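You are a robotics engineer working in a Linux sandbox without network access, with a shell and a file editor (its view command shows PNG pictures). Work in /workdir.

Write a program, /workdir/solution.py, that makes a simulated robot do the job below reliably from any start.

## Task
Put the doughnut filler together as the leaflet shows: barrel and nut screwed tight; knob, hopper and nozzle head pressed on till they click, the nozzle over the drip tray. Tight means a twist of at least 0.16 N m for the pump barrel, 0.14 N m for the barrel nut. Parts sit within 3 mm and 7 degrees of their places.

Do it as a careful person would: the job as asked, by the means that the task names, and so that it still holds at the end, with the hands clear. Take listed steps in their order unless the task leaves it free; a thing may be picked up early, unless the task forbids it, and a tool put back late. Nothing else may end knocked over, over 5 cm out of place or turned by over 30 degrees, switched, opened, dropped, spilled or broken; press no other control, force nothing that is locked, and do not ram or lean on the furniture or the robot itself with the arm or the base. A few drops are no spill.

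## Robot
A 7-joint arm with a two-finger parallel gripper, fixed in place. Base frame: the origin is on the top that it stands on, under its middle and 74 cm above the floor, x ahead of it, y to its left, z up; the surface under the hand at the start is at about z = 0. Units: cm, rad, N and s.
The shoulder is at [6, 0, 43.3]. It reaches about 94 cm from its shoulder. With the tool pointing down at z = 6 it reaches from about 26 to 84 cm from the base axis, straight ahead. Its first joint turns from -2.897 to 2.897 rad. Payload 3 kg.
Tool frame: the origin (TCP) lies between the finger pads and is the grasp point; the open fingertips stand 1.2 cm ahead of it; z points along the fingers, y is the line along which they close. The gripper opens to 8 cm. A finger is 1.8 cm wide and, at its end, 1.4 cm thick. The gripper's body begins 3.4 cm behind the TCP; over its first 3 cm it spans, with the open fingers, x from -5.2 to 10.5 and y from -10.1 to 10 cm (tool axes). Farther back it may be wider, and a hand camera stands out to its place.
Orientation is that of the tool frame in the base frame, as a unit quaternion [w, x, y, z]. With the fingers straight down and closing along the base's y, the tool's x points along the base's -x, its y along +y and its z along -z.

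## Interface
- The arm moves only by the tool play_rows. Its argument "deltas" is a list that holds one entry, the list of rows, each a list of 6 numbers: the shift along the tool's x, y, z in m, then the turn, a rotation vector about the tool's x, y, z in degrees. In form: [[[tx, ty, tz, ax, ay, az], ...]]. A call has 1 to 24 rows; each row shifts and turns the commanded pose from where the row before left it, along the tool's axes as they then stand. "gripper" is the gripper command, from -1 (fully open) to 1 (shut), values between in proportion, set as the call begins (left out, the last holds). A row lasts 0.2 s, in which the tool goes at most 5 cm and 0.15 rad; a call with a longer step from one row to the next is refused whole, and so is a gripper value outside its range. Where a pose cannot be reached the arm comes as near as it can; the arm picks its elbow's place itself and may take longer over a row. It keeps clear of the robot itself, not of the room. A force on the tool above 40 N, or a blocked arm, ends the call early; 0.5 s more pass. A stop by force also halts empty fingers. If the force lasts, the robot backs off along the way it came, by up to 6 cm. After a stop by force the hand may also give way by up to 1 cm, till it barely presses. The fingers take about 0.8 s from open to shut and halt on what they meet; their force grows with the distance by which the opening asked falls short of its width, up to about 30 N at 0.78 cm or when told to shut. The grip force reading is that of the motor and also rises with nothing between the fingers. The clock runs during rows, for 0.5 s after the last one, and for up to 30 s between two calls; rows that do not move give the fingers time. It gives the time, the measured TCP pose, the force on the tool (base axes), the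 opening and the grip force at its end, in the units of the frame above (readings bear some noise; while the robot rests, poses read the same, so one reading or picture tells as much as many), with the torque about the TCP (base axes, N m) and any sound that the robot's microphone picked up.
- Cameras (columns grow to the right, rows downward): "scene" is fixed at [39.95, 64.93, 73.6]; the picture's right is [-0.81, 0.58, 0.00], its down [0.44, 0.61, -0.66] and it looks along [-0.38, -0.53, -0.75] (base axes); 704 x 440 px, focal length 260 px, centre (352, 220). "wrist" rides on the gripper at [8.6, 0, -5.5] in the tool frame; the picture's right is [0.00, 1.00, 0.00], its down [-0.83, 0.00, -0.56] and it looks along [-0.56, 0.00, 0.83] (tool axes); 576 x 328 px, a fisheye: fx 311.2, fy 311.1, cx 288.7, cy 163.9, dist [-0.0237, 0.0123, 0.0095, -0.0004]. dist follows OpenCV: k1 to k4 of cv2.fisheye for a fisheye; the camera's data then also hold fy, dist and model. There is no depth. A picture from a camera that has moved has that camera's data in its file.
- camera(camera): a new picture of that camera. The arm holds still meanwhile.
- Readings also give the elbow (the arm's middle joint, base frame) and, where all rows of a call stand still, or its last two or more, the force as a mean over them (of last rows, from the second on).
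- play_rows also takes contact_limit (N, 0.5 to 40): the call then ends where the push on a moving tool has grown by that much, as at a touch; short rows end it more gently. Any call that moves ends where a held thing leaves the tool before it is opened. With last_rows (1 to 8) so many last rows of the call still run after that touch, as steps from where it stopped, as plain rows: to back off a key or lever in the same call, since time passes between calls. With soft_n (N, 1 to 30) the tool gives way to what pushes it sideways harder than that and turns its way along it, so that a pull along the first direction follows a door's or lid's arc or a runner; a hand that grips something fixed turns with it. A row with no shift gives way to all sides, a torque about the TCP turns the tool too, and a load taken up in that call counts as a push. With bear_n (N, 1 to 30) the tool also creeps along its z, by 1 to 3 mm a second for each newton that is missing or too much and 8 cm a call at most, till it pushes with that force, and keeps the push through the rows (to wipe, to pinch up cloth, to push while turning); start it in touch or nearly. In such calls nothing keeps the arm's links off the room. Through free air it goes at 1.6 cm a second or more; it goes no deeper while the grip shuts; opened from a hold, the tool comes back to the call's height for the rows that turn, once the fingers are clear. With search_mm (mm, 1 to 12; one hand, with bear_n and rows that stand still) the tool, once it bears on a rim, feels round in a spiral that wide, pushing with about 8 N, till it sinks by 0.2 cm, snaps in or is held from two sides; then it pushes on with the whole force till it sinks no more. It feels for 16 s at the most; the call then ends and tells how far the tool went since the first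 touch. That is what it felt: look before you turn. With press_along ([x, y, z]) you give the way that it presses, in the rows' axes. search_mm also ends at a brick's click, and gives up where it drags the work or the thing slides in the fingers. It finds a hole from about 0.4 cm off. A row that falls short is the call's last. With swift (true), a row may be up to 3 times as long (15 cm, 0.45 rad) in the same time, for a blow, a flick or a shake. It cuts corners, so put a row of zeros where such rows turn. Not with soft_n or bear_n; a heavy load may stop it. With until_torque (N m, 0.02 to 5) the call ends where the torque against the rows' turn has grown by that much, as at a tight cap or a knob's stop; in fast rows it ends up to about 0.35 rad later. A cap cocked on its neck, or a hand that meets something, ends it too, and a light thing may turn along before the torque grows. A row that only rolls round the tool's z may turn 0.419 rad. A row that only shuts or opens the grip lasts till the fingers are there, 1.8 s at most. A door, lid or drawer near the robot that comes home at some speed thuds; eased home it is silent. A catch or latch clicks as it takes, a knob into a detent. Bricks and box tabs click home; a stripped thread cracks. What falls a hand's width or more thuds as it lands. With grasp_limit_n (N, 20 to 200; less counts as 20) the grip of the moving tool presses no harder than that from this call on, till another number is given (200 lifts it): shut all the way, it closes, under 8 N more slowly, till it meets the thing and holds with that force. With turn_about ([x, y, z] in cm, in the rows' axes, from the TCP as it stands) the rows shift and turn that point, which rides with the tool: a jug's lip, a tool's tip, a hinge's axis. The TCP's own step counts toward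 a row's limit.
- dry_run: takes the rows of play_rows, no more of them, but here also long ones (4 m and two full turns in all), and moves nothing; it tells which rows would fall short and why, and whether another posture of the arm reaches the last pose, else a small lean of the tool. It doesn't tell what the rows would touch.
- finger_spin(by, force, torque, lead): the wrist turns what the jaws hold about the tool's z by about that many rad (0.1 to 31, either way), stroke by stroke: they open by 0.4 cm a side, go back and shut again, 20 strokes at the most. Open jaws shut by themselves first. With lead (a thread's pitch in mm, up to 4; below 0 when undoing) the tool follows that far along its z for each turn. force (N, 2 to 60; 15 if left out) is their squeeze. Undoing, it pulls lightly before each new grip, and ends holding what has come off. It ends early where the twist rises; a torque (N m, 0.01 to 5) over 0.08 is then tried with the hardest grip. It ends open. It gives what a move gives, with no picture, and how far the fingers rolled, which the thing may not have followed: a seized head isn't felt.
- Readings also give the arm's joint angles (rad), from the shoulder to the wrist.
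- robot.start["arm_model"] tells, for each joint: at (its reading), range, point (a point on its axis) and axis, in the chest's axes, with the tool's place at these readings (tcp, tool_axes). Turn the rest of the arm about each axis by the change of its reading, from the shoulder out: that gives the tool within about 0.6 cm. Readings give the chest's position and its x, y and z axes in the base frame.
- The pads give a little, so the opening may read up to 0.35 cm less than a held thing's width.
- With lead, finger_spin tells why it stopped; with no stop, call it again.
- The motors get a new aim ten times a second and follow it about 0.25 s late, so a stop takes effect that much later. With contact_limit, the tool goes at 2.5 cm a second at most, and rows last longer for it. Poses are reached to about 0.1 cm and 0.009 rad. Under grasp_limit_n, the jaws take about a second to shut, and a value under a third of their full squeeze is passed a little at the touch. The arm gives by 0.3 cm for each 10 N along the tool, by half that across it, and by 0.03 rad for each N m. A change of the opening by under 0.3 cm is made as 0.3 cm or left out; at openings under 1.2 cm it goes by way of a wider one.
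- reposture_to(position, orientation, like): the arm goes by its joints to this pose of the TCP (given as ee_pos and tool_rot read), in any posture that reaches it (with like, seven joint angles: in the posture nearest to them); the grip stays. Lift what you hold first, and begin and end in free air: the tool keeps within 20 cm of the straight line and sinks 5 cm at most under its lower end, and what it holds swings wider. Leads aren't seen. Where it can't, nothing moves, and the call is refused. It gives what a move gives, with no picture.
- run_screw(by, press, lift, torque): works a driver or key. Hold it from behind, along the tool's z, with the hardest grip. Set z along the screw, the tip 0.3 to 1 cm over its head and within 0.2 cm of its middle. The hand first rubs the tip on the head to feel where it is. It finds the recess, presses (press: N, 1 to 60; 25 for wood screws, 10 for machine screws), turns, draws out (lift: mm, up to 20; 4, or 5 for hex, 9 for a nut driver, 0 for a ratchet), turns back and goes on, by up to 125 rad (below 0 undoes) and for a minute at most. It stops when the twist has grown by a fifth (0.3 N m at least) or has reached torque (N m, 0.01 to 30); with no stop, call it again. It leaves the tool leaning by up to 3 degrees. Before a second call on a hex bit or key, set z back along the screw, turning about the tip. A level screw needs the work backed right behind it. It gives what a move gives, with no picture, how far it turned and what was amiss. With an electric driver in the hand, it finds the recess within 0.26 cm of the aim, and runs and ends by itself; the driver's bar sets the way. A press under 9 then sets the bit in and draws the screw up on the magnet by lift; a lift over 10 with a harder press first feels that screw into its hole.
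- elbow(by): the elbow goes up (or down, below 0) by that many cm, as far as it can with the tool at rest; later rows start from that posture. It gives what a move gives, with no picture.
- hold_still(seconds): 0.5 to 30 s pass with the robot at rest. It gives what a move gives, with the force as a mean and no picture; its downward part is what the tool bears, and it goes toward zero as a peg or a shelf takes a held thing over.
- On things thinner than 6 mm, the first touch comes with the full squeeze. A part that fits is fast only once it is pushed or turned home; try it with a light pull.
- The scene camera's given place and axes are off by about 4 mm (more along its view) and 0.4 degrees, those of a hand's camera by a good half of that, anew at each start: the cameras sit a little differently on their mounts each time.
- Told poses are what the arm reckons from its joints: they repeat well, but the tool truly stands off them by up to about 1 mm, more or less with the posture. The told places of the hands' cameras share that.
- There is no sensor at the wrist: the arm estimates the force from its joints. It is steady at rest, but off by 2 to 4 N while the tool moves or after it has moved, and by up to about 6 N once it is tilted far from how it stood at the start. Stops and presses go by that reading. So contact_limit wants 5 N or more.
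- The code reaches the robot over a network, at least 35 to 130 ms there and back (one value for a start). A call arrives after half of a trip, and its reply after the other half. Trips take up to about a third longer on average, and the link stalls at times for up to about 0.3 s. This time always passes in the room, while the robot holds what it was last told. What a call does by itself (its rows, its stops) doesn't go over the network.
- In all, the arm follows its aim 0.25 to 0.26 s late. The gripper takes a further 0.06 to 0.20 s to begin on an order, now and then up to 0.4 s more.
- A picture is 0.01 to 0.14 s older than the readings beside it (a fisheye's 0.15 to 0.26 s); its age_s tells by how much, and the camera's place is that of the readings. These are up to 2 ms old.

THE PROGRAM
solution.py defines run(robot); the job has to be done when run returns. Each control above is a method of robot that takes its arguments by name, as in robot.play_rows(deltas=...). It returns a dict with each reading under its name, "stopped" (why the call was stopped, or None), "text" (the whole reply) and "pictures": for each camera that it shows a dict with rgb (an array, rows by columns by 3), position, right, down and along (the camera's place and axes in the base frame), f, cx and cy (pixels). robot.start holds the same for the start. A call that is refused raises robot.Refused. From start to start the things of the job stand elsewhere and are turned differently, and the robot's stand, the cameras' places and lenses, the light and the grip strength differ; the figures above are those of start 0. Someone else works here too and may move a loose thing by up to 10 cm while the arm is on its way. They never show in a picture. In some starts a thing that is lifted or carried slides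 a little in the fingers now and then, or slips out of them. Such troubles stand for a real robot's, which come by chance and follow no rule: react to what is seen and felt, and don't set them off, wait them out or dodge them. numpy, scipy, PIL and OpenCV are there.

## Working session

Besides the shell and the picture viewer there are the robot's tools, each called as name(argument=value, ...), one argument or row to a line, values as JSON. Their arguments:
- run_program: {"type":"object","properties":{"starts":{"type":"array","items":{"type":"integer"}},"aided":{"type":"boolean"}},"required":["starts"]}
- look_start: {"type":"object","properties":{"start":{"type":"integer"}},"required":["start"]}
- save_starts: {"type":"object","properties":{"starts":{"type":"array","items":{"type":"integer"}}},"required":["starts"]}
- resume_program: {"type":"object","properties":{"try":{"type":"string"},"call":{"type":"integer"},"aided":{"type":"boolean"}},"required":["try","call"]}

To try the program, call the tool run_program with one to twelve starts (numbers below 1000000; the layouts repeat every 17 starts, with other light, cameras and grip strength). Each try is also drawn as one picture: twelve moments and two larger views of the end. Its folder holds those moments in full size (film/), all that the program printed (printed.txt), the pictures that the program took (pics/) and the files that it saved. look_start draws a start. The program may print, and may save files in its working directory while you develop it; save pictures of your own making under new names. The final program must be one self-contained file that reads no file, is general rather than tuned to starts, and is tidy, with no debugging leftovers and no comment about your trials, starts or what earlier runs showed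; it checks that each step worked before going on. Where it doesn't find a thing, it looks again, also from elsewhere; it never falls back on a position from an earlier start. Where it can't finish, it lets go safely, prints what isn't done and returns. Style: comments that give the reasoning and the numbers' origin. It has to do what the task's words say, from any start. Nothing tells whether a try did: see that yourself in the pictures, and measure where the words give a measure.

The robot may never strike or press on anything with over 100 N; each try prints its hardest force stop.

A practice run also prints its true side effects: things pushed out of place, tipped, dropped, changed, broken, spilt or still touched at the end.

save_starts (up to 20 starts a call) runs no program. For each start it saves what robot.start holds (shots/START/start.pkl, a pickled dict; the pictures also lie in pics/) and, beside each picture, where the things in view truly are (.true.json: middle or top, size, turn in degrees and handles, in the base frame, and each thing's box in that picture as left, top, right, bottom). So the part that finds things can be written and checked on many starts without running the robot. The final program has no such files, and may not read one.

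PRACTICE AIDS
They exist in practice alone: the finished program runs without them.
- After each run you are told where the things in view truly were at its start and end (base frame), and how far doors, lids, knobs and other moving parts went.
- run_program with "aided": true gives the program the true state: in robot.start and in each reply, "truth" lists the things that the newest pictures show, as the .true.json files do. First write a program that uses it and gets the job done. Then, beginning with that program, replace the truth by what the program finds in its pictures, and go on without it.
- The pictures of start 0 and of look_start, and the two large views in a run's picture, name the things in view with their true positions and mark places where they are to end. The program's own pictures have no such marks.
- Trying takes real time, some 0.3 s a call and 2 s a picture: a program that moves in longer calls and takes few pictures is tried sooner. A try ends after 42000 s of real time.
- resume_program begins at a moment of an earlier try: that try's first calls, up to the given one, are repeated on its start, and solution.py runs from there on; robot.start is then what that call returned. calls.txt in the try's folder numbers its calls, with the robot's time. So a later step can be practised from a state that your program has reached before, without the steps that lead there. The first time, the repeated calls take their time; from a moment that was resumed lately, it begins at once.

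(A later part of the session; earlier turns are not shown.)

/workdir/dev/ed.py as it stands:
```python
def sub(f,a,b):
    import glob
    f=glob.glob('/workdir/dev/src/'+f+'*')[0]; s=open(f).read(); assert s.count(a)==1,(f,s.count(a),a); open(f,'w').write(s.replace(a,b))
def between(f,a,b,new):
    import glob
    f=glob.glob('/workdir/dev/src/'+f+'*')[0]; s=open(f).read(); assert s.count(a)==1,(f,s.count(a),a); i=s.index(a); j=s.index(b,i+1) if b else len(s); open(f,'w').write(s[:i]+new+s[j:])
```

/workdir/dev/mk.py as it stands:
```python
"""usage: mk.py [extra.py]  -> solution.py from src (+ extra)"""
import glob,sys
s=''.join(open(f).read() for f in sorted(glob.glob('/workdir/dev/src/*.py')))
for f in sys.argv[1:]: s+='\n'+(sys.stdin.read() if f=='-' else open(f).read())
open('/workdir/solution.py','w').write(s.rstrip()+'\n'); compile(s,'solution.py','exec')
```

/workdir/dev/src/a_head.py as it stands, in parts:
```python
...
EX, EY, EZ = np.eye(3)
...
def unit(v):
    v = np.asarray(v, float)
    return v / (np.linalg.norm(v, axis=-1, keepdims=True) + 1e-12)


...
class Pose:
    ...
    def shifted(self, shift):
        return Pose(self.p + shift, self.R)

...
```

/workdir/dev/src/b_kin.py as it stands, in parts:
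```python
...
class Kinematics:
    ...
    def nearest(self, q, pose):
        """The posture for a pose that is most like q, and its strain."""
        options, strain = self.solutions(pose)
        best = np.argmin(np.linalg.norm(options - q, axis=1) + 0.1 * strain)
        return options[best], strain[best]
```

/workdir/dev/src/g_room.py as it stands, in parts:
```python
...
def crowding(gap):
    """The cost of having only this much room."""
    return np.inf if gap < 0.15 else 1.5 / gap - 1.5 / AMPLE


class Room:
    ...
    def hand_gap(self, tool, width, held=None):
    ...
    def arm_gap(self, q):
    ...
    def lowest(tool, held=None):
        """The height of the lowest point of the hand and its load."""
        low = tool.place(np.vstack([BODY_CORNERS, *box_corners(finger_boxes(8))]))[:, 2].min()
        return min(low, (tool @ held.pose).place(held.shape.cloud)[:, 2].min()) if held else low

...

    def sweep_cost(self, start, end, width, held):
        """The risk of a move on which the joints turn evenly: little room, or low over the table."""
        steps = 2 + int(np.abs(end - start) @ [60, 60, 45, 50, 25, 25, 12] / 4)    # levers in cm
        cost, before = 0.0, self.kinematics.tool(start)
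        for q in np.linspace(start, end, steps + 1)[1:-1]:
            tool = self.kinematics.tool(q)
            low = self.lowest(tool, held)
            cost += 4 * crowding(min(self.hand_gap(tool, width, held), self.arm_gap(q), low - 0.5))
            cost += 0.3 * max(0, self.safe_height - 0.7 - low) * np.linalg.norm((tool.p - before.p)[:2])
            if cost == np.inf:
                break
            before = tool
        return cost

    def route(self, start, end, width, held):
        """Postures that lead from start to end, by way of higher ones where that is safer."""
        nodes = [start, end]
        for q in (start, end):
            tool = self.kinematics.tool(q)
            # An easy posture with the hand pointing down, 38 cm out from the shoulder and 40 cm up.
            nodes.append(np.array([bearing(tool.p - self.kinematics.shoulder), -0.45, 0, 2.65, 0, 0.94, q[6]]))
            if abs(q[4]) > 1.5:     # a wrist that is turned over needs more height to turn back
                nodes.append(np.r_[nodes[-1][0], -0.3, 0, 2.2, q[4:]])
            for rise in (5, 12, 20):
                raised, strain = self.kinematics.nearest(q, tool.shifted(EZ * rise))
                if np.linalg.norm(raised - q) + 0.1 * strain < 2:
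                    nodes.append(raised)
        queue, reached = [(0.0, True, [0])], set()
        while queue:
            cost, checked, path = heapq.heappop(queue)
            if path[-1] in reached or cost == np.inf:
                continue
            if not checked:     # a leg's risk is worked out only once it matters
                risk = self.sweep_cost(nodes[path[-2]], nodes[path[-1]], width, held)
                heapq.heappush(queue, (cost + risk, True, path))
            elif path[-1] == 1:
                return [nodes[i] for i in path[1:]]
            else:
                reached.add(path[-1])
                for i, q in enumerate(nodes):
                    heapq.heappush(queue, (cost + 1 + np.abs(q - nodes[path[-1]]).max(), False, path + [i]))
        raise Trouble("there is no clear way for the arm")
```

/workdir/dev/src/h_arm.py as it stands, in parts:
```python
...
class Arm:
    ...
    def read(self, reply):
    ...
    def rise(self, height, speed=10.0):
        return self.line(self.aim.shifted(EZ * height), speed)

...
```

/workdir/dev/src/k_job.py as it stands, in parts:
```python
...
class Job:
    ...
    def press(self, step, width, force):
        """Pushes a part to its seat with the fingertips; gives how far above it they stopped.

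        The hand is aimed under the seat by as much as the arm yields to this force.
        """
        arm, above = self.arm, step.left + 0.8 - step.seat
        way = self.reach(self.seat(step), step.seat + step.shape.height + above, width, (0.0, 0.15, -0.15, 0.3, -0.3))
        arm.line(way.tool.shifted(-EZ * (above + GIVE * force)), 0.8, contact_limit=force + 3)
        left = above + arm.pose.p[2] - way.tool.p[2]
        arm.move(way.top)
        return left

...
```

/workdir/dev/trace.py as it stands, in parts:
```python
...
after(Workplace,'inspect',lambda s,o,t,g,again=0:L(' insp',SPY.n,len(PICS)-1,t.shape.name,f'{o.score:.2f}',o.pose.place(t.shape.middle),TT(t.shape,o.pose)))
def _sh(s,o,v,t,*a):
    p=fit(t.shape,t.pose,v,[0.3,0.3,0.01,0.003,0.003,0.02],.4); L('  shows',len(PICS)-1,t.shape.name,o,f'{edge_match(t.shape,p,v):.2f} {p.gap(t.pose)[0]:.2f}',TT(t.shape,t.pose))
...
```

```bash
cd /workdir && python3 - <<'E'
exec(open('dev/ed.py').read())
between('g_','    def sweep_cost(','    def route(','''    def sweep_cost(self, start, end, width, held, setting_out):
        """The risk of a move on which the joints turn evenly: little room, or low over the table.

        An arm that sets out from what seems too tight a place may go wherever the room grows.
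        """
        steps = 2 + int(np.abs(end - start) @ [60, 60, 45, 50, 25, 25, 12] / 4)    # levers in cm
        cost, before, widest = 0.0, None, np.inf
        for q in np.linspace(start, end, steps + 1)[:-1]:
            tool = self.kinematics.tool(q)
            low = self.lowest(tool, held)
            gap = min(self.hand_gap(tool, width, held), self.arm_gap(q), low - 0.5)
            if before:
                cost += 4 * crowding(max(gap, 0.3) if gap > widest - 0.1 else gap)
                cost += 0.3 * max(0, self.safe_height - 0.7 - low) * np.linalg.norm((tool.p - before.p)[:2])
                widest = max(widest, gap)
            elif setting_out:
                widest = gap
            if cost == np.inf:
                break
            before = tool
        return cost

''')
sub('g_','''            for rise in (5, 12, 20):
                raised, strain = self.kinematics.nearest(q, tool.shifted(EZ * rise))
''','''            inward = unit((self.table.pose.p - tool.p) * [1, 1, 0])
            for shift in (5 * EZ, 12 * EZ, 20 * EZ, 12 * (EZ + inward)):
                raised, strain = self.kinematics.nearest(q, tool.shifted(shift))
''')
sub('g_','nodes[path[-1]], width, held)','nodes[path[-1]], width, held, len(path) == 2)')
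sub('k_','''        left = above + arm.pose.p[2] - way.tool.p[2]
''','''        left = above + arm.pose.p[2] - way.tool.p[2]
        arm.rise(1.5, 2.0)      # eased off, since the pads may cling to the part
''')
E
python3 dev/mk.py dev/dbg.py dev/trace.py
```

```text
(no output)
```

run_program(
  starts=[41,42,43,47,53,10],
  aided=true,
)

```text
start 41: the program ran to its end; ended at 228 s after 121 calls; force stops 0; side effects: none; picture: runs/029_start41/film.png
truly, at the start (base frame, cm): filler base middle [46.7, -1.4, 3.7], turned -45.0 degrees; valve middle [23.3, 43.0, 1.8], turned -143.0 degrees; seal ring middle [52.8, 13.2, 0.5], turned -85.0 degrees; valve middle [66.0, -32.5, 2.3], turned 9.0 degrees; seal ring middle [7.6, 30.7, 0.5], turned -137.0 degrees; hopper lid middle [76.5, -27.7, 2.2], turned 131.0 degrees; spring middle [60.6, 7.6, 2.6], turned -89.0 degrees; piston middle [55.2, -39.9, 4.5], turned -61.0 degrees; dose ring middle [37.6, -9.9, 0.6], turned -21.0 degrees; hopper middle [33.2, 23.0, 6.0], turned -27.0 degrees; nozzle head middle [57.2, 26.9, 2.3], turned -136.0 degrees; pump barrel middle [64.2, -9.6, 2.5], turned -122.0 degrees; barrel nut middle [66.0, -22.2, 1.3], turned -86.0 degrees; pump knob middle [38.8, 33.1, 1.5], turned 89.0 degrees; drying mat middle [26.2, 19.4, 0.3], turned -48.0 degrees
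truly, at the end (base frame, cm): filler base middle [46.7, -1.4, 3.7], turned -45.0 degrees; valve middle [23.3, 43.0, 1.8], turned -143.0 degrees; seal ring middle [52.8, 13.2, 0.5], turned -85.0 degrees; valve middle [66.0, -32.5, 2.3], turned 9.0 degrees; seal ring middle [7.6, 30.7, 0.5], turned -137.0 degrees; hopper lid middle [76.5, -27.7, 2.2], turned 131.0 degrees; spring middle [60.6, 7.6, 2.6], turned -89.0 degrees; piston middle [55.2, -39.9, 4.5], turned -61.0 degrees; dose ring middle [37.6, -9.9, 0.6], turned -21.0 degrees; hopper middle [33.2, 23.0, 6.0], turned -27.0 degrees; nozzle head middle [57.2, 26.9, 2.3], turned -136.0 degrees; pump barrel middle [64.2, -9.6, 2.5], turned -122.0 degrees; barrel nut middle [66.0, -22.2, 1.3], turned -86.0 degrees; pump knob middle [38.8, 33.1, 1.5], turned 89.0 degrees; drying mat middle [64.5, -23.1, 0.3], turned -45.0 degrees; leaflet middle [85.3, -2.5, 13.3], turned -46.0 degrees

start 42: the program ran to its end; ended at 322 s after 181 calls; force stops 0; side effects: none; picture: runs/029_start42/film.png
truly, at the start (base frame, cm): filler base middle [33.2, 7.5, 3.7], turned -47.0 degrees; valve middle [41.9, 25.4, 1.8], turned 17.0 degrees; seal ring middle [7.1, 25.4, 1.0], turned -39.0 degrees; valve middle [54.5, -22.9, 2.3], turned -65.0 degrees; seal ring middle [-2.9, 39.5, 0.5], turned 115.0 degrees; hopper lid middle [56.8, -5.7, 2.2], turned 30.0 degrees; spring middle [39.4, 30.3, 2.6], turned -170.0 degrees; piston middle [44.8, 21.7, 4.5], turned -16.0 degrees; dose ring middle [29.2, -16.2, 0.6], turned 125.0 degrees; hopper middle [12.8, 47.6, 6.0], turned -177.0 degrees; nozzle head middle [25.6, 38.6, 3.0], turned -16.0 degrees; pump barrel middle [50.7, 14.2, 2.0],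 turned 32.0 degrees; barrel nut middle [59.3, -19.4, 1.3], turned 125.0 degrees; pump knob middle [22.7, -4.2, 1.5], turned -162.0 degrees; leaflet middle [74.5, 12.3, 13.3], turned -45.0 degrees; drying mat middle [58.6, -9.5, 0.3], turned -48.0 degrees
truly, at the end (base frame, cm): filler base middle [33.2, 7.5, 3.7], turned -47.0 degrees; valve middle [41.9, 25.4, 1.8], turned 17.0 degrees; seal ring middle [7.1, 25.4, 1.0], turned -39.0 degrees; valve middle [54.5, -22.9, 2.3], turned -65.0 degrees; seal ring middle [-2.9, 39.5, 0.5], turned 115.0 degrees; spring middle [39.4, 30.3, 2.6], turned -170.0 degrees; piston middle [44.8, 21.7, 4.5], turned -16.0 degrees; dose ring middle [29.2, -16.2, 0.6], turned 125.0 degrees; hopper middle [12.8, 47.6, 6.0], turned -177.0 degrees; nozzle head middle [25.6, 38.6, 3.0], turned -16.0 degrees; pump barrel middle [50.7, 14.2, 2.0], turned 32.0 degrees; pump knob middle [22.7, -4.2, 1.5], turned -162.0 degrees; drying mat middle [13.1, 32.7, 0.3], turned -39.0 degrees; leaflet middle [74.5, 12.3, 13.3], turned -45.0 degrees; drying mat middle [58.6, -9.5, 0.3], turned -48.0 degrees

start 43: the program ran to its end; ended at 79 s after 42 calls; force stops 0; side effects: none; picture: runs/029_start43/film.png
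truly, at the start (base frame, cm): filler base middle [37.3, 32.4, 3.7], turned 2.0 degrees; valve middle [46.5, 46.2, 1.8], turned -11.0 degrees; seal ring middle [-0.6, 38.7, 1.0], turned 71.0 degrees; valve middle [51.3, 16.9, 1.8], turned -67.0 degrees; seal ring middle [-6.5, 30.3, 0.9], turned -11.0 degrees; hopper lid middle [78.7, 37.5, 2.2], turned 18.0 degrees; spring middle [61.4, 21.6, 3.1], turned 166.0 degrees; piston middle [76.1, 8.7, 4.5], turned 63.0 degrees; dose ring middle [68.2, 31.2, 1.1], turned -90.0 degrees; hopper middle [16.9, 50.3, 5.5], turned 166.0 degrees; nozzle head middle [19.6, 62.9, 2.3], turned -123.0 degrees; pump barrel middle [64.4, 40.1, 2.5], turned 135.0 degrees; barrel nut middle [66.2, 12.1, 0.8], turned 167.0 degrees; pump knob middle [28.2, 48.9, 1.5], turned -91.0 degrees; leaflet middle [60.9, 60.1, 13.3], turned 1.0 degrees; drying mat middle [68.3, 34.9, 0.3], turned 0.0 degrees
truly, at the end (base frame, cm): filler base middle [37.3, 32.4, 3.7], turned 2.0 degrees; valve middle [46.5, 46.2, 1.8], turned -11.0 degrees; seal ring middle [-0.6, 38.7, 1.0], turned 71.0 degrees; seal ring middle [-6.5, 30.3, 0.9], turned -11.0 degrees; hopper lid middle [78.7, 37.5, 2.2], turned 18.0 degrees; spring middle [61.4, 21.6, 3.1], turned 166.0 degrees; piston middle [76.1, 8.7, 4.5], turned 63.0 degrees; dose ring middle [68.2, 31.2, 1.1], turned -90.0 degrees; hopper middle [16.9, 50.3, 5.5], turned 166.0 degrees; nozzle head middle [19.6, 62.9, 2.3], turned -123.0 degrees; pump barrel middle [64.4, 40.1, 2.5], turned 135.0 degrees; barrel nut middle [66.2, 12.1, 0.8], turned 167.0 degrees; pump knob middle [28.2, 48.9, 1.5], turned -91.0 degrees; leaflet middle [60.9, 60.1, 13.3], turned 1.0 degrees; drying mat middle [68.3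, 34.9, 0.3], turned 0.0 degrees

start 47: the program ran to its end; ended at 91 s after 50 calls; force stops 0; side effects: none; picture: runs/029_start47/film.png
truly, at the start (base frame, cm): filler base middle [49.0, -3.3, 3.7], turned -144.0 degrees; valve middle [41.4, 8.4, 1.8], turned 160.0 degrees; seal ring middle [76.7, -2.9, 0.5], turned -22.0 degrees; valve middle [32.2, -13.6, 2.3], turned 159.0 degrees; seal ring middle [59.5, 38.4, 1.0], turned -119.0 degrees; hopper lid middle [25.9, -30.9, 2.2], turned -132.0 degrees; spring middle [15.0, -39.8, 2.6], turned 149.0 degrees; piston middle [21.4, 8.4, 4.5], turned -117.0 degrees; dose ring middle [24.7, -19.9, 1.1], turned 67.0 degrees; hopper middle [84.2, 34.7, 3.9], turned -147.0 degrees; nozzle head middle [66.4, 18.9, 2.8], turned -11.0 degrees; pump barrel middle [15.8, -25.9, 2.5], turned -101.0 degrees; barrel nut middle [3.2, -31.2, 0.8], turned -7.0 degrees; pump knob middle [70.2, 3.5, 1.5], turned -139.0 degrees; leaflet middle [44.9, -39.8, 13.3], turned -136.0 degrees; drying mat middle [24.8, -22.5, 0.3], turned -132.0 degrees
truly, at the end (base frame, cm): filler base middle [49.0, -3.3, 3.7], turned -144.0 degrees; valve middle [41.4, 8.4, 1.8], turned 160.0 degrees; seal ring middle [76.7, -2.9, 0.5], turned -22.0 degrees; valve middle [32.2, -13.6, 2.3], turned 159.0 degrees; seal ring middle [59.5, 38.4, 1.0], turned -119.0 degrees; hopper lid middle [25.9, -30.9, 2.2], turned -132.0 degrees; spring middle [15.0, -39.8, 2.6], turned 149.0 degrees; piston middle [21.4, 8.4, 4.5], turned -117.0 degrees; dose ring middle [24.7, -19.9, 1.1], turned 67.0 degrees; hopper middle [84.2, 34.7, 3.9], turned -147.0 degrees; nozzle head middle [66.4, 18.9, 2.8], turned -11.0 degrees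; pump barrel middle [15.8, -25.9, 2.5], turned -101.0 degrees; barrel nut middle [3.2, -31.2, 0.8], turned -7.0 degrees; pump knob middle [70.2, 3.5, 1.5], turned -139.0 degrees; drying mat middle [63.9, 26.8, 0.3], turned -119.0 degrees; drying mat middle [24.8, -22.5, 0.3], turned -132.0 degrees

start 53: the program ran to its end; ended at 202 s after 108 calls; force stops 0; side effects: none; picture: runs/029_start53/film.png
truly, at the start (base frame, cm): filler base middle [37.0, 2.6, 3.7], turned -38.0 degrees; valve middle [43.4, 28.6, 1.8], turned -175.0 degrees; seal ring middle [24.1, 21.0, 1.0], turned 142.0 degrees; valve middle [43.0, -24.1, 2.3], turned 74.0 degrees; seal ring middle [30.3, 25.2, 1.0], turned -141.0 degrees; hopper lid middle [65.6, -30.4, 2.2], turned 74.0 degrees; spring middle [22.9, -11.4, 2.6], turned -10.0 degrees; piston middle [32.6, -17.2, 4.5], turned -104.0 degrees; dose ring middle [58.6, -21.4, 1.1], turned -83.0 degrees; hopper middle [21.9, 35.3, 6.0], turned 56.0 degrees; nozzle head middle [-5.8, 29.8, 2.3], turned -161.0 degrees; pump barrel middle [44.1, 15.3, 2.0], turned -58.0 degrees; barrel nut middle [54.1, -11.5, 1.3], turned -16.0 degrees; pump knob middle [11.3, 29.7, 2.0], turned 66.0 degrees; leaflet middle [73.5, 3.7, 13.3], turned -44.0 degrees; drying mat middle [58.2, -20.9, 0.3], turned -30.0 degrees
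truly, at the end (base frame, cm): filler base middle [37.0, 2.6, 3.7], turned -38.0 degrees; valve middle [43.4, 28.6, 1.8], turned -175.0 degrees; seal ring middle [24.1, 21.0, 1.0], turned 142.0 degrees; valve middle [43.0, -24.1, 2.3], turned 74.0 degrees; seal ring middle [30.3, 25.2, 1.0], turned -141.0 degrees; hopper lid middle [65.6, -30.4, 2.2], turned 74.0 degrees; spring middle [22.9, -11.4, 2.6], turned -10.0 degrees; piston middle [32.6, -17.2, 4.5], turned -104.0 degrees; dose ring middle [58.6, -21.4, 1.1], turned -83.0 degrees; hopper middle [21.9, 35.3, 6.0], turned 56.0 degrees; nozzle head middle [-5.8, 29.8, 2.3], turned -161.0 degrees; pump barrel middle [44.1, 15.3, 2.0], turned -58.0 degrees; barrel nut middle [54.1, -11.5, 1.3], turned -16.0 degrees; pump knob middle [11.3, 29.7, 2.0], turned 66.0 degrees; drying mat middle [58.2, -20.9, 0.3], turned -30.0 degrees; leaflet middle [73.5, 3.7, 13.3], turned -44.0 degrees

start 10: the program ran to its end; ended at 87 s after 51 calls; force stops 0; side effects: none; picture: runs/029_start10/film.png
truly, at the start (base frame, cm): filler base middle [40.7, -1.8, 3.7], turned -48.0 degrees; valve middle [17.0, 33.7, 2.3], turned -49.0 degrees; seal ring middle [21.8, 21.5, 1.0], turned -24.0 degrees; valve middle [64.6, -31.9, 2.3], turned -85.0 degrees; seal ring middle [8.9, 35.5, 0.5], turned 114.0 degrees; hopper lid middle [74.8, -15.6, 2.2], turned -133.0 degrees; spring middle [68.0, -29.2, 3.1], turned -63.0 degrees; piston middle [58.6, -27.6, 5.0], turned 139.0 degrees; dose ring middle [52.6, -16.0, 1.1], turned 84.0 degrees; hopper middle [24.7, 42.6, 6.0], turned 139.0 degrees; nozzle head middle [45.8, 21.1, 2.3], turned -43.0 degrees; pump barrel middle [80.7, -29.8, 2.0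], turned -45.0 degrees; barrel nut middle [70.1, -39.2, 0.8], turned 24.0 degrees; pump knob middle [42.0, 32.3, 1.7], turned -125.0 degrees
truly, at the end (base frame, cm): filler base middle [40.7, -1.8, 3.7], turned -48.0 degrees; valve middle [17.0, 33.7, 2.3], turned -49.0 degrees; seal ring middle [21.8, 21.5, 1.0], turned -24.0 degrees; valve middle [64.6, -31.9, 2.3], turned -85.0 degrees; seal ring middle [8.9, 35.5, 0.5], turned 114.0 degrees; hopper lid middle [74.8, -15.6, 2.2], turned -133.0 degrees; spring middle [68.0, -29.2, 3.1], turned -63.0 degrees; piston middle [58.6, -27.6, 5.0], turned 139.0 degrees; dose ring middle [52.6, -16.0, 1.1], turned 84.0 degrees; hopper middle [24.7, 42.6, 6.0], turned 139.0 degrees; nozzle head middle [45.8, 21.1, 2.3], turned -43.0 degrees; pump barrel middle [80.7, -29.8, 2.0], turned -45.0 degrees; barrel nut middle [70.1, -39.2, 0.8], turned 24.0 degrees; pump knob middle [42.0, 32.3, 1.7], turned -125.0 degrees; drying mat middle [63.8, -18.9, 0.3], turned -47.0 degrees; leaflet middle [86.1, 0.0, 13.3], turned -43.0 degrees
```

```bash
cd /workdir && tail -12 runs/029_start43/log.txt | cut -c1-160; tail -qn2 runs/029_*/log.txt | sort | uniq -c
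```

```text
    self.pick(thing, plan)
    ~~~~~~~~~^^^^^^^^^^^^^
  File "solution.py", line 1945, in g
    o=f(s,*a,**k); fn(s,o,*a,**k); return o
  File "solution.py", line 1553, in pick
    if not faint and not self.work.shows([arm.look()], thing, least=BARE):
                         ~~~~~~~~~~~~~~~^^^^^^^^^^^^^^^^^^^^^^^^^^^^^^^^^
  File "solution.py", line 1945, in g
    o=f(s,*a,**k); fn(s,o,*a,**k); return o
                   ~~^^^^^^^^^^^^
TypeError: _sh() got an unexpected keyword argument 'least'

      6 
      6 TypeError: _sh() got an unexpected keyword argument 'least'
```

```bash
cd /workdir && sed -i 's/def _sh(s,o,v,t,\*a):/def _sh(s,o,v,t,*a,**k):/' dev/trace.py && python3 dev/mk.py dev/dbg.py dev/trace.py; rm -rf runs/029_*; df -h /workdir | tail -1
```

```text
/dev/vda        252G  6.1G   76G   8% /
```

run_program(
  starts=[43],
  aided=true,
)

```text
start 43: the program ran to its end; ended at 1045 s after 565 calls; force stops 0; side effects: none; picture: runs/030_start43/film.png
truly, at the start (base frame, cm): filler base middle [37.3, 32.4, 3.7], turned 2.0 degrees; valve middle [46.5, 46.2, 1.8], turned -11.0 degrees; seal ring middle [-0.6, 38.7, 1.0], turned 71.0 degrees; valve middle [51.3, 16.9, 1.8], turned -67.0 degrees; seal ring middle [-6.5, 30.3, 0.9], turned -11.0 degrees; hopper lid middle [78.7, 37.5, 2.2], turned 18.0 degrees; spring middle [61.4, 21.6, 3.1], turned 166.0 degrees; piston middle [76.1, 8.7, 4.5], turned 63.0 degrees; dose ring middle [68.2, 31.2, 1.1], turned -90.0 degrees; hopper middle [16.9, 50.3, 5.5], turned 166.0 degrees; nozzle head middle [19.6, 62.9, 2.3], turned -123.0 degrees; pump barrel middle [64.4, 40.1, 2.5], turned 135.0 degrees; barrel nut middle [66.2, 12.1, 0.8], turned 167.0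 degrees; pump knob middle [28.2, 48.9, 1.5], turned -91.0 degrees; leaflet middle [60.9, 60.1, 13.3], turned 1.0 degrees; drying mat middle [68.3, 34.9, 0.3], turned 0.0 degrees
truly, at the end (base frame, cm): filler base middle [37.4, 32.4, 3.7], turned 2.0 degrees; seal ring middle [28.5, 35.6, 5.7], turned -18.0 degrees; seal ring middle [47.1, 36.2, 5.7], turned 77.0 degrees; hopper lid middle [28.5, 35.5, 18.1], turned -145.0 degrees; spring middle [39.2, 35.9, 9.0], turned -30.0 degrees; piston middle [39.1, 36.0, 16.0], turned -121.0 degrees; dose ring middle [39.1, 36.0, 14.9], turned -14.0 degrees; hopper middle [28.4, 35.6, 11.6], turned -130.0 degrees; nozzle head middle [47.2, 33.4, 8.5], turned 4.0 degrees; pump barrel middle [39.0, 35.9, 9.5], turned -43.0 degrees; barrel nut middle [39.0, 35.9, 13.5], turned 153.0 degrees; pump knob middle [39.1, 36.0, 21.0], turned -89.0 degrees; drying mat middle [6.0, 28.3, 0.3], turned -7.0 degrees
```

run_program(
  starts=[41,42,47,53,10,12],
  aided=true,
)

```text
start 41: the program ran to its end; ended at 1062 s after 567 calls; force stops 1, the hardest at 40 N; side effects: none; picture: runs/031_start41/film.png
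truly, at the start (base frame, cm): filler base middle [46.7, -1.4, 3.7], turned -45.0 degrees; valve middle [23.3, 43.0, 1.8], turned -143.0 degrees; seal ring middle [52.8, 13.2, 0.5], turned -85.0 degrees; valve middle [66.0, -32.5, 2.3], turned 9.0 degrees; seal ring middle [7.6, 30.7, 0.5], turned -137.0 degrees; hopper lid middle [76.5, -27.7, 2.2], turned 131.0 degrees; spring middle [60.6, 7.6, 2.6], turned -89.0 degrees; piston middle [55.2, -39.9, 4.5], turned -61.0 degrees; dose ring middle [37.6, -9.9, 0.6], turned -21.0 degrees; hopper middle [33.2, 23.0, 6.0], turned -27.0 degrees; nozzle head middle [57.2, 26.9, 2.3], turned -136.0 degrees; pump barrel middle [64.2, -9.6, 2.5], turned -122.0 degrees; barrel nut middle [66.0, -22.2, 1.3], turned -86.0 degrees; pump knob middle [38.8, 33.1, 1.5], turned 89.0 degrees; drying mat middle [26.2, 19.4, 0.3], turned -48.0 degrees
truly, at the end (base frame, cm): filler base middle [46.7, -1.4, 3.7], turned -45.0 degrees; seal ring middle [56.2, -5.8, 5.7], turned -103.0 degrees; seal ring middle [42.9, 7.3, 5.7], turned 150.0 degrees; hopper lid middle [43.0, 7.3, 18.1], turned 11.0 degrees; spring middle [50.4, -0.4, 9.0], turned -164.0 degrees; piston middle [50.5, -0.2, 16.0], turned 44.0 degrees; dose ring middle [50.5, -0.2, 14.9], turned 6.0 degrees; hopper middle [42.9, 7.3, 11.6], turned -26.0 degrees; nozzle head middle [54.1, -7.9, 8.5], turned -44.0 degrees; pump barrel middle [50.4, -0.2, 9.5], turned 98.0 degrees; barrel nut middle [50.4, -0.2, 13.5], turned -15.0 degrees; pump knob middle [50.5, -0.2, 21.0], turned 59.0 degrees; drying mat middle [26.2, 19.4, 0.3], turned -48.0 degrees

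start 42: the program ran to its end; ended at 924 s after 512 calls; force stops 0; side effects: none; picture: runs/031_start42/film.png
truly, at the start (base frame, cm): filler base middle [33.2, 7.5, 3.7], turned -47.0 degrees; valve middle [41.9, 25.4, 1.8], turned 17.0 degrees; seal ring middle [7.1, 25.4, 1.0], turned -39.0 degrees; valve middle [54.5, -22.9, 2.3], turned -65.0 degrees; seal ring middle [-2.9, 39.5, 0.5], turned 115.0 degrees; hopper lid middle [56.8, -5.7, 2.2], turned 30.0 degrees; spring middle [39.4, 30.3, 2.6], turned -170.0 degrees; piston middle [44.8, 21.7, 4.5], turned -16.0 degrees; dose ring middle [29.2, -16.2, 0.6], turned 125.0 degrees; hopper middle [12.8, 47.6, 6.0], turned -177.0 degrees; nozzle head middle [25.6, 38.6, 3.0], turned -16.0 degrees; pump barrel middle [50.7, 14.2, 2.0], turned 32.0 degrees; barrel nut middle [59.3, -19.4, 1.3], turned 125.0 degrees; pump knob middle [22.7, -4.2, 1.5], turned -162.0 degrees; leaflet middle [74.5, 12.3, 13.3], turned -45.0 degrees; drying mat middle [58.6, -9.5, 0.3], turned -48.0 degrees
truly, at the end (base frame, cm): filler base middle [33.2, 7.5, 3.7], turned -47.0 degrees; valve middle [41.9, 25.4, 1.8], turned 17.0 degrees; seal ring middle [7.1, 25.4, 1.0], turned -39.0 degrees; valve middle [54.5, -22.9, 2.3], turned -65.0 degrees; seal ring middle [-2.9, 39.5, 0.5], turned 115.0 degrees; hopper lid middle [56.8, -5.7, 2.2], turned 30.0 degrees; spring middle [39.4, 30.3, 2.6], turned -170.0 degrees; piston middle [44.8, 21.7, 4.5], turned -16.0 degrees; dose ring middle [29.2, -16.2, 0.6], turned 125.0 degrees; hopper middle [12.8, 47.6, 6.0], turned -177.0 degrees; nozzle head middle [25.6, 38.6, 3.0], turned -16.0 degrees; pump barrel middle [50.7, 14.2, 2.0], turned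 32.0 degrees; barrel nut middle [59.3, -19.4, 1.3], turned 125.0 degrees; pump knob middle [22.7, -4.2, 1.5], turned -162.0 degrees; drying mat middle [58.6, -9.5, 0.3], turned -48.0 degrees; leaflet middle [74.5, 12.3, 13.3], turned -45.0 degrees

start 47: the program ran to its end; ended at 1102 s after 567 calls; force stops 1, the hardest at 40 N; side effects: none; picture: runs/031_start47/film.png
truly, at the start (base frame, cm): filler base middle [49.0, -3.3, 3.7], turned -144.0 degrees; valve middle [41.4, 8.4, 1.8], turned 160.0 degrees; seal ring middle [76.7, -2.9, 0.5], turned -22.0 degrees; valve middle [32.2, -13.6, 2.3], turned 159.0 degrees; seal ring middle [59.5, 38.4, 1.0], turned -119.0 degrees; hopper lid middle [25.9, -30.9, 2.2], turned -132.0 degrees; spring middle [15.0, -39.8, 2.6], turned 149.0 degrees; piston middle [21.4, 8.4, 4.5], turned -117.0 degrees; dose ring middle [24.7, -19.9, 1.1], turned 67.0 degrees; hopper middle [84.2, 34.7, 3.9], turned -147.0 degrees; nozzle head middle [66.4, 18.9, 2.8], turned -11.0 degrees; pump barrel middle [15.8, -25.9, 2.5], turned -101.0 degrees; barrel nut middle [3.2, -31.2, 0.8], turned -7.0 degrees; pump knob middle [70.2, 3.5, 1.5], turned -139.0 degrees; leaflet middle [44.9, -39.8, 13.3], turned -136.0 degrees; drying mat middle [24.8, -22.5, 0.3], turned -132.0 degrees
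truly, at the end (base frame, cm): filler base middle [49.0, -3.3, 3.7], turned -144.0 degrees; valve middle [58.1, -1.1, 7.0], turned 151.0 degrees; seal ring middle [58.3, -1.1, 5.7], turned 162.0 degrees; seal ring middle [43.2, -11.9, 5.7], turned 141.0 degrees; hopper lid middle [25.9, -30.9, 2.2], turned -132.0 degrees; piston middle [49.7, -7.3, 16.0], turned -171.0 degrees; dose ring middle [49.6, -7.3, 14.9], turned 13.0 degrees; hopper middle [84.2, 34.7, 3.9], turned -147.0 degrees; nozzle head middle [66.4, 18.9, 2.8], turned -11.0 degrees; pump barrel middle [49.6, -7.2, 9.5], turned 51.0 degrees; barrel nut middle [49.6, -7.2, 13.5], turned 46.0 degrees; pump knob middle [49.7, -7.3, 21.0], turned 121.0 degrees; drying mat middle [63.9, 26.8, 0.3], turned -119.0 degrees

start 53: the program ran to its end; ended at 1299 s after 639 calls; force stops 0; side effects: none; picture: runs/031_start53/film.png
truly, at the start (base frame, cm): filler base middle [37.0, 2.6, 3.7], turned -38.0 degrees; valve middle [43.4, 28.6, 1.8], turned -175.0 degrees; seal ring middle [24.1, 21.0, 1.0], turned 142.0 degrees; valve middle [43.0, -24.1, 2.3], turned 74.0 degrees; seal ring middle [30.3, 25.2, 1.0], turned -141.0 degrees; hopper lid middle [65.6, -30.4, 2.2], turned 74.0 degrees; spring middle [22.9, -11.4, 2.6], turned -10.0 degrees; piston middle [32.6, -17.2, 4.5], turned -104.0 degrees; dose ring middle [58.6, -21.4, 1.1], turned -83.0 degrees; hopper middle [21.9, 35.3, 6.0], turned 56.0 degrees; nozzle head middle [-5.8, 29.8, 2.3], turned -161.0 degrees; pump barrel middle [44.1, 15.3, 2.0], turned -58.0 degrees; barrel nut middle [54.1, -11.5, 1.3], turned -16.0 degrees; pump knob middle [11.3, 29.7, 2.0], turned 66.0 degrees; leaflet middle [73.5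, 3.7, 13.3], turned -44.0 degrees; drying mat middle [58.2, -20.9, 0.3], turned -30.0 degrees
truly, at the end (base frame, cm): filler base middle [37.0, 2.5, 3.7], turned -38.0 degrees; seal ring middle [32.2, 10.7, 5.7], turned 179.0 degrees; seal ring middle [47.0, -0.6, 5.7], turned 31.0 degrees; hopper lid middle [32.1, 10.7, 18.1], turned 123.0 degrees; spring middle [40.6, 4.2, 9.0], turned -30.0 degrees; piston middle [40.5, 4.2, 16.0], turned -82.0 degrees; dose ring middle [40.5, 4.2, 14.9], turned -45.0 degrees; hopper middle [32.1, 10.7, 11.6], turned -25.0 degrees; nozzle head middle [45.1, -2.9, 8.4], turned -38.0 degrees; pump barrel middle [40.5, 4.2, 9.5], turned -127.0 degrees; barrel nut middle [40.5, 4.2, 13.5], turned -8.0 degrees; pump knob middle [40.5, 4.2, 21.0], turned -165.0 degrees; drying mat middle [16.2, 24.2, 0.3], turned -45.0 degrees

start 10: the program ran to its end; ended at 1099 s after 576 calls; force stops 0; side effects: none; picture: runs/031_start10/film.png
truly, at the start (base frame, cm): filler base middle [40.7, -1.8, 3.7], turned -48.0 degrees; valve middle [17.0, 33.7, 2.3], turned -49.0 degrees; seal ring middle [21.8, 21.5, 1.0], turned -24.0 degrees; valve middle [64.6, -31.9, 2.3], turned -85.0 degrees; seal ring middle [8.9, 35.5, 0.5], turned 114.0 degrees; hopper lid middle [74.8, -15.6, 2.2], turned -133.0 degrees; spring middle [68.0, -29.2, 3.1], turned -63.0 degrees; piston middle [58.6, -27.6, 5.0], turned 139.0 degrees; dose ring middle [52.6, -16.0, 1.1], turned 84.0 degrees; hopper middle [24.7, 42.6, 6.0], turned 139.0 degrees; nozzle head middle [45.8, 21.1, 2.3], turned -43.0 degrees; pump barrel middle [80.7, -29.8, 2.0], turned -45.0 degrees; barrel nut middle [70.1, -39.2, 0.8], turned 24.0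 degrees; pump knob middle [42.0, 32.3, 1.7], turned -125.0 degrees
truly, at the end (base frame, cm): filler base middle [40.7, -1.9, 3.7], turned -48.0 degrees; seal ring middle [37.5, 7.0, 5.7], turned -71.0 degrees; seal ring middle [50.0, -6.8, 5.7], turned -141.0 degrees; hopper lid middle [37.5, 7.0, 18.1], turned 59.0 degrees; spring middle [44.8, -0.8, 9.0], turned 154.0 degrees; piston middle [44.5, -0.8, 16.0], turned -14.0 degrees; dose ring middle [44.5, -0.8, 14.9], turned 155.0 degrees; hopper middle [37.4, 7.0, 11.6], turned -88.0 degrees; nozzle head middle [47.9, -8.7, 8.4], turned -46.0 degrees; pump barrel middle [44.5, -0.8, 9.5], turned 34.0 degrees; barrel nut middle [44.5, -0.8, 13.5], turned -50.0 degrees; pump knob middle [44.5, -0.8, 21.0], turned 61.0 degrees; drying mat middle [25.6, 30.2, 0.3], turned -24.0 degrees

start 12: the program ran to its end; ended at 1191 s after 624 calls; force stops 1, the hardest at 40 N; side effects: none; picture: runs/031_start12/film.png
truly, at the start (base frame, cm): filler base middle [28.2, 17.7, 3.7], turned -44.0 degrees; valve middle [22.9, 35.6, 0.8], turned -124.0 degrees; seal ring middle [12.4, 30.8, 1.0], turned 136.0 degrees; valve middle [29.5, -19.8, 1.8], turned -84.0 degrees; seal ring middle [-9.2, 37.8, 1.0], turned 159.0 degrees; hopper lid middle [68.1, -6.0, 2.1], turned -149.0 degrees; spring middle [43.0, 5.2, 3.1], turned 45.0 degrees; piston middle [33.5, -16.3, 1.1], turned -166.0 degrees; dose ring middle [52.5, 11.7, 1.1], turned -172.0 degrees; hopper middle [3.0, 50.5, 6.0], turned 166.0 degrees; nozzle head middle [16.6, 46.1, 2.2], turned 106.0 degrees; pump barrel middle [20.2, -9.2, 2.0], turned 158.0 degrees; barrel nut middle [60.9, -21.8, 0.8], turned -123.0 degrees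; pump knob middle [31.4, 38.3, 1.5], turned 153.0 degrees; drying mat middle [3.7, 35.6, 0.3], turned -36.0 degrees
truly, at the end (base frame, cm): filler base middle [28.2, 17.7, 3.7], turned -44.0 degrees; seal ring middle [37.8, 13.5, 5.7], turned 16.0 degrees; seal ring middle [24.4, 26.4, 5.7], turned 175.0 degrees; hopper lid middle [24.4, 26.4, 18.1], turned -113.0 degrees; piston middle [32.0, 19.0, 16.0], turned 61.0 degrees; dose ring middle [32.0, 19.0, 14.9], turned 7.0 degrees; hopper middle [24.3, 26.4, 11.6], turned 94.0 degrees; nozzle head middle [35.7, 11.5, 8.4], turned -45.0 degrees; pump barrel middle [31.9, 19.0, 9.5], turned 19.0 degrees; barrel nut middle [31.9, 19.0, 13.5], turned -110.0 degrees; pump knob middle [32.0, 19.0, 21.0], turned 139.0 degrees; drying mat middle [3.7, 35.6, 0.3], turned -36.0 degrees
```

```bash
cd /workdir && ./sm 030; ./sm 031
```

```text
030_start43: feel 78 [47.07,36.13,8.8] [-0.11,-0.06,-2.05]|feel 281 [38.75,36.13,18.24] [-0.34,0.24,-0.06]|feel 529 [47.13,36.32,9.83] [0.0,0.08,-0.33]|!! 565 The filler is put together.|END 13 565 1044.6|
031_start10: feel 62 [37.35,7.18,8.85] [-0.04,0.18,-0.01]|!! 576 The filler is put together.|END 13 576 1098.5|
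031_start12: !! 88 valve: it slipped out of the fingers|feel 324 [32.39,19.67,15.62] [-0.14,-0.09,-2.15]|!! 475 pump knob: it is no longer where it was seen|feel 584 [37.71,13.52,10.1] [-0.03,0.06,-0.38]|!! 622 The filler is put together.|END 13 622 1190.8|
031_start41: !! 205 pump barrel: it slipped out of the fingers|!! 567 The filler is put together.|END 13 567 1062.2|
031_start42: !! 163 looking round: it is nowhere to be seen|!! 331 looking round: it is nowhere to be seen|!! 505 looking round: it is nowhere to be seen|!! 507 Not fitted: valve,valve,seal ring,seal ring,pump barrel,spring,piston,barrel nut,dose ring,pump knob,hopper,nozzle head,hopper lid|END 0 507 924.3|
031_start47: !! 486 hopper: there is no way to take hold of it|!! 501 hopper: there is no way to take hold of it|!! 517 hopper: there is no way to take hold of it|!! 533 hopper: there is no way to take hold of it|!! 549 hopper: there is no way to take hold of it|!! 564 hopper: there is no way to take hold of it|!! 566 Not fitted: hopper,nozzle head,hopper lid|END 10 566 1102.2|
031_start53: feel 235 [39.93,3.55,9.46] [0.0,-0.01,-0.01]|!! 600 hopper lid: it slipped out of the fingers|!! 637 The filler is put together.|END 13 637 1299.1|
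```

```bash
cd /workdir && ./lf 031_start42 '1,16p'; ./lf 026_start42 '1,7p'; for s in 41 47 12; do grep -B1 "passed its limit" runs/031_start$s/all.txt | sed 's/ q \[.*//; s/(the readings.*//' | cut -c1-200; done; ./lf 031_start53 '/== .* barrel [0-9]/,/== .* spring/p' | tail -9;  ./lf 031_start12 '/== .* spring/,/== .* nut/p' | grep -B6 -A2 feel
```

```text
ident doubt
base err[-0.1 0.17 0.4] tilt0/0 -46.8 mount [0.17 0.44 0.12]
ident doubt barrel nut knob
 insp 52 22 barrel nut 0.19 [22.97 -3.6 1.52] err[-36.33 15.8 0.21] tilt12/0
 insp 58 25 barrel nut 0.12 [43.34 -9.69 0.4] err[-15.97 9.71 -0.9] tilt19/0
 insp 77 31 barrel nut 0.12 [14.39 17.96 0.57] err[-44.91 37.36 -0.73] tilt16/0
 insp 77 31 barrel nut 0.12 [14.39 17.96 0.57] err[-44.91 37.36 -0.73] tilt16/0
 insp 90 37 barrel nut 0.19 [27.2 37.19 3.33] err[-32.1 56.59 2.03] tilt65/0
 insp 90 37 barrel nut 0.19 [27.2 37.19 3.33] err[-32.1 56.59 2.03] tilt65/0
ident doubt barrel nut knob
 insp 131 54 barrel nut 0.18 [22.93 -3.65 1.44] err[-36.37 15.75 0.14] tilt13/0
 insp 149 60 barrel nut 0.20 [6.45 24.53 0.92] err[-52.85 43.93 -0.38] tilt13/0
 insp 149 60 barrel nut 0.20 [6.45 24.53 0.92] err[-52.85 43.93 -0.38] tilt13/0
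 insp 156 63 barrel nut 0.15 [43.69 -9.37 0.14] err[-15.61 10.03 -1.16] tilt20/0
 insp 163 66 barrel nut 0.13 [-1.72 30.56 -0.24] err[-61.03 49.96 -1.54] tilt9/0
!! 163 looking round: it is nowhere to be seen
ident doubt
base err[-0.12 0.17 0.4] tilt0/0 -46.6 mount [0.15 0.46 0.13]
ident doubt barrel nut knob
 insp 52 22 barrel nut 0.18 [22.94 -3.61 1.53] err[-36.37 15.79 0.23] tilt13/0
 insp 58 25 barrel nut 0.11 [43.29 -9.65 0.16] err[-16.01 9.75 -1.14] tilt15/0
 insp 76 31 barrel nut 0.11 [9.45 21.42 0.25] err[-49.85 40.82 -1.05] tilt15/0
 insp 76 31 barrel nut 0.11 [9.45 21.42 0.25] err[-49.85 40.82 -1.05] tilt15/0
504 play_r {'contact_limit': 10} t944.9 p[42.99, 7.26, 20.09] F[-0.6, 0.5, 0.4] Mz-0.16 w8.0/0  
505 play_r {'contact_limit': 33} t948.8 p[43.11, 7.28, 18.4] F[-0.5, 0.0, 1.8] Mz-0.12 w8.0/0 stopped in row 17: the force on the tool passed its limit at 40 N 
160 play_r {'contact_limit': 31} t267.2 p[43.13, -12.01, 7.31] F[-5.8, 1.2, 22.3] Mz0.04 w3.42/0  
161 play_r  t268.4 p[43.13, -12.01, 7.33] F[0.6, -0.3, 0.1] Mz-0.09 w3.42/0 stopped in row 4: the force on the tool passed its limit at 40 N 
191 play_r {'contact_limit': 31} t324.0 p[37.72, 13.42, 7.32] F[-3.5, -0.1, 29.8] Mz0.09 w3.43/0  
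192 play_r  t325.2 p[37.72, 13.46, 7.34] F[-1.0, -0.6, -0.4] Mz0.02 w3.43/0 stopped in row 4: the force on the tool passed its limit at 40 N 
 shows 77 barrel True 0.83 0.03 err[-0.15 0.06 0.03] tilt90/91
 shows 78 barrel True 0.67 0.04 err[-0.15 0.06 0.03] tilt90/91
 pick 229 lean70 cost 5.7 7.5 1.1 w3.6 to [40.48 4.24 5.85]
 hand 80 err[-0.04 0.07 0.4] tilt0/1
 shows 80 filler base True 0.92 0.05 err[-0.23 0.07 0.4] tilt0/0
 feel 235 [39.93, 3.55, 9.46] [0.0, -0.01, -0.01]
 rel 236 [40.46 4.26 6.2] [4.0, 1.6, 2.1] 
 sight 82 barrel 0.77 0.58 err[-0.03 0.05 -0.6] tilt0/0
== 251 spring 573.5
 insp 304 99 piston 0.63 [33.41 -16.25 1.14] err[-0.09 0.05 0.04] tilt97/98
 shows 100 piston True 0.86 0.10 err[-0.09 0.05 0.04] tilt97/98
 shows 101 piston True 0.75 0.09 err[-0.09 0.05 0.04] tilt97/98
 pick 316 lean70 cost 5.7 2.7 0.0 w1.08 to [31.97 19. 11.5]
 hand 103 err[-0.05 0.19 0.05] tilt0/6
 shows 103 filler base True 0.00 0.00 err[-0.1 0.17 0.4] tilt0/0
 feel 324 [32.39, 19.67, 15.62] [-0.14, -0.09, -2.15]
 rel 325 [31.75 18.74 11.65] [-2.1, -2.8, -0.6] 
 sight 105 piston 0.87 0.00 err[0.07 -0. -0.] tilt0/0
```

```bash
cd /workdir && sed -n '/^def unlike_mat/,/^class View/p' dev/src/c_view.py | head -45; sed -n '/^class Search/,/^class EdgeSearch/p' dev/src/f_find.py
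```

```text
def unlike_mat(dark, light, bluer):
    """How far dark pixels differ from a mat, whose shade a black part's top may well have.

    The part is less blue, or much darker at its wall and hole, and it hides the parallel ribs.
    """
    sure = dark > 0.9
    mat_light, mat_blue = np.median([light[sure], bluer[sure]], 1) if sure.mean() > 0.05 else (-0.75, 0.48)
    without_ribs = cv2.morphologyEx(light, cv2.MORPH_CLOSE, np.ones((5, 5)))
    slope = cv2.Sobel(light, -1, 1, 0, scale=1 / 8) + 1j * cv2.Sobel(light, -1, 0, 1, scale=1 / 8)
    grain = sure * (slope / np.maximum(np.abs(slope), 0.015)) ** 2      # squared: opposite slopes agree
    parallel = np.hypot(blur(grain.real, 5), blur(grain.imag, 5))
    return np.max([ramp(mat_blue - blur(bluer, 2.5), 0.02, 0.08), ramp(mat_light - without_ribs, 0.25, 0.55),
                   ramp(parallel, 0.45, 0.2)], 0)


def colour_classes(rgb):
    """How far each pixel is wood, pale, dark, black, blue or red (0 to 1).

    The table's wood is the reference, which cancels exposure and colour cast. Against it, in
    log units, white, steel and black are 0.35 to 0.43 bluer, the mats 0.48 bluer and 0.75 darker,
    the seal rings 1.4 bluer and the dose ring 0.7 redder.
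    """
    red, green, blue = np.log(blur(rgb, 0.8) + 4).transpose(2, 0, 1)
    tone = np.stack([green, red - green, blue - red])
    brown = (green > 3.8) & (tone[1] > 0.03) & (tone[1] < 0.5) & (green - blue > 0.07)
    wood = np.median(tone[:, brown][:, ::7], 1) if brown.mean() > 0.01 else np.array([5.0, 0.16, -0.34])
    light, redder, bluer = tone - wood.astype(np.float32)[:, None, None]
    grey = ramp(bluer, 0.1, 0.22) * ramp(bluer, 0.95, 0.7)
    dark = grey * ramp(light, -0.22, -0.42)
    return {"wood": ramp(np.abs(bluer), 0.2, 0.1) * ramp(np.abs(redder), 0.15, 0.08) * ramp(light, -1.0, -0.7),
            "pale": grey - dark, "dark": dark, "black": dark * unlike_mat(dark, light, bluer),
            "blue": ramp(bluer, 0.75, 1.05), "red": ramp(redder, 0.2, 0.4)}


class View:
class Search:
    """Looks for shapes in what the views show of the table beside the things already known."""

    def __init__(self, views, table, known):
        self.views, self.table = views, table
        self.unclaimed = {v: v.open * v.region([table.border], convex=False) for v in views}
        for shape, pose in known:
            self.claim(shape, pose)

    def claim(self, shape, pose):
        for view in self.views:
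            margin = min(8, 1 + 0.3 * view.scale(pose.place(shape.middle)))
            self.unclaimed[view] = self.unclaimed[view] * (1 - grown(view.silhouette(shape, pose), margin))

    def colour_at(self, colour, points):
        """How much of this colour the views agree on at the points: high inside a thing."""
        total = np.zeros(points.shape[:-1] + (2,))
        for view, mask in self.unclaimed.items():
            total += sample(np.dstack([view.colours[colour] * mask, mask]), view.project(points))
        return total[..., 0] / (total[..., 1] + 0.2)

    def guesses(self, shape, near, radius):
        """Resting poses in which the shape is filled with its colour, with little of it around."""
        cell = max(0.4, shape.reach / 11)
        pad = shape.reach + 5 * cell + 1
        plane = grid(near - radius - pad, near + radius + pad, cell)
        inside = (self.table.room(plane) > 1) & (np.linalg.norm((plane - near)[..., :2], axis=-1) < radius)
        tinted = np.zeros(inside.shape, bool)
        coarse = inside & (np.indices(inside.shape) % 2 == 0).all(0)
        tinted[coarse] = self.colour_at(shape.colour, plane[coarse] + EZ * min(4, shape.height * 0.6)) > 0.25
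        spots = np.argwhere(inside & (grown(tinted, 4) > 0))
        if not len(spots):
            return []
        layers = (np.arange(2 * shape.reach // SLICE + 1) + 0.6) * SLICE
        layers = layers[layers < max(np.ptp(shape.cloud @ R[2]) for R in shape.rests) + SLICE]
        volume, needed = np.zeros(inside.shape + layers.shape, np.float32), grown(tinted, pad / cell + 4) > 0
        volume[needed] = self.colour_at(shape.colour, plane[needed][:, None] + EZ * layers[:, None])
        poses = []
        for rest in shape.rests:
            core, halo = self.stencil(shape, rest, cell)
            yaws = [0.0] if shape.round and abs(rest[2, 2]) > 0.99 else spaced(0, 2 * np.pi, 2 * cell / shape.reach)
            scores = []
            for yaw in yaws:
                means = []
                for points in (core, halo):
                    cells = np.floor(points @ turn(EZ * yaw).T / [cell, cell, SLICE] + [0.5, 0.5, 0]).astype(int)
                    steps = np.array(volume.strides) // volume.itemsize
                    means.append(volume.ravel()[(spots @ steps[:2])[:, None] + cells @ steps].mean(1))
                scores.append(means[0] - means[1])
            scores, places = np.array(scores), plane[tuple(spots.T)]
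            floor = max(0.06, 0.4 * scores.max())
            for _ in range(5 if len(yaws) == 1 else 8):
                i, j = np.unravel_index(scores.argmax(), scores.shape)
                if scores[i, j] < floor:
                    break
                poses.append(shape.resting(turn(EZ * yaws[i]) @ rest, places[j] + 0.25 * EZ * (shape.reach < 10)))
                scores[np.ix_(np.abs(wrap(yaws - np.float64(yaws[i]))) < 0.7,
                              np.linalg.norm(places - places[j], axis=1) < 4 * cell)] = 0
        return poses

    @staticmethod
    def stencil(shape, rest, cell):
        """Points in a resting shape, and points beside it."""
        chance = np.random.default_rng(0)
        body = shape.resting(rest, np.zeros(3)).place(shape.cloud)
        coloured = (shape.materials != "black") | (shape.colour == "black")
        halo = chance.choice(body, 1500) + heading(chance.uniform(0, 2 * np.pi, 1500)) * (0.4 + 2 * cell)
        halo = halo[cKDTree(body[:, :2]).query(halo[:, :2])[0] > 2 * cell]
        halo = np.vstack([halo[:60], body[~coloured][::12]])
        return chance.choice(body[coloured], 80) * [0.85, 0.85, 0.95], halo

    def showing(self, shape, pose, most=5):
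        """The nearest views that show most of the shape."""
        points = pose.place(shape.cloud[::7])
        share = {v: sample(v.open if shape.reach > 10 else m, v.project(points)).mean() for v, m in self.unclaimed.items()}
        ranked = sorted(self.views, key=lambda v: -share[v] * v.scale(pose.p))
        return [v for v in ranked[:most] if share[v] > 0.35]

    def score(self, shape, pose):
        """0 to 1: the edges are where they should be, the colour is right and ends at the outline."""
        views, inner, outer = self.showing(shape, pose), [], []
        coloured = (shape.materials != "black") | (shape.colour == "black")
        for view in views:
            colour, mask = view.colours[shape.colour], view.silhouette(shape, pose)
            seen = shape.cloud[coloured & shape.in_sight(shape.cloud, pose.local(view.camera.p))]
            uv = view.project(pose.place(seen))
            inner.append(sample(colour * self.unclaimed[view], uv).sum() / (sample(self.unclaimed[view], uv).sum() + 1))
            band = (grown(mask, 2 + 0.5 * view.scale(pose.p)) - grown(mask, 1)) * self.unclaimed[view]
            outer.append((colour * band).sum() / (band.sum() + 1))
        if not views:
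            return 0.0
        return edge_match(shape, pose, views) * np.sqrt(max(0, np.mean(inner) * (1 - np.mean(outer))))

    def refine(self, shape, guess, reach=0.8):
        """Fits a guess; parts may lean on a mat's edge, the big things lie flat."""
        lean, lift = (0.08, 0.3) if shape.reach < 10 else (0.003, 0.1)
        views = self.showing(shape, guess)
        pose = fit(shape, guess, views, [reach, reach, lift, lean, lean, 0.3], reach) if views else guess
        return Found(self.score(shape, pose), pose)

    def find(self, shape, near=None, radius=80.0):
        """Fitted candidates within radius of a point (or anywhere on the table), the best first."""
        near = self.table.pose.p if near is None else near
        guesses = self.guesses(shape, near, radius)
        found = best_first(self.refine(shape, guess, max(0.8, shape.reach / 7)) for guess in guesses)
        return best_first([best_first([f, self.refine(shape, f.pose, 0.5)])[0] for f in found[:3]] + found[3:])


class EdgeSearch:
```

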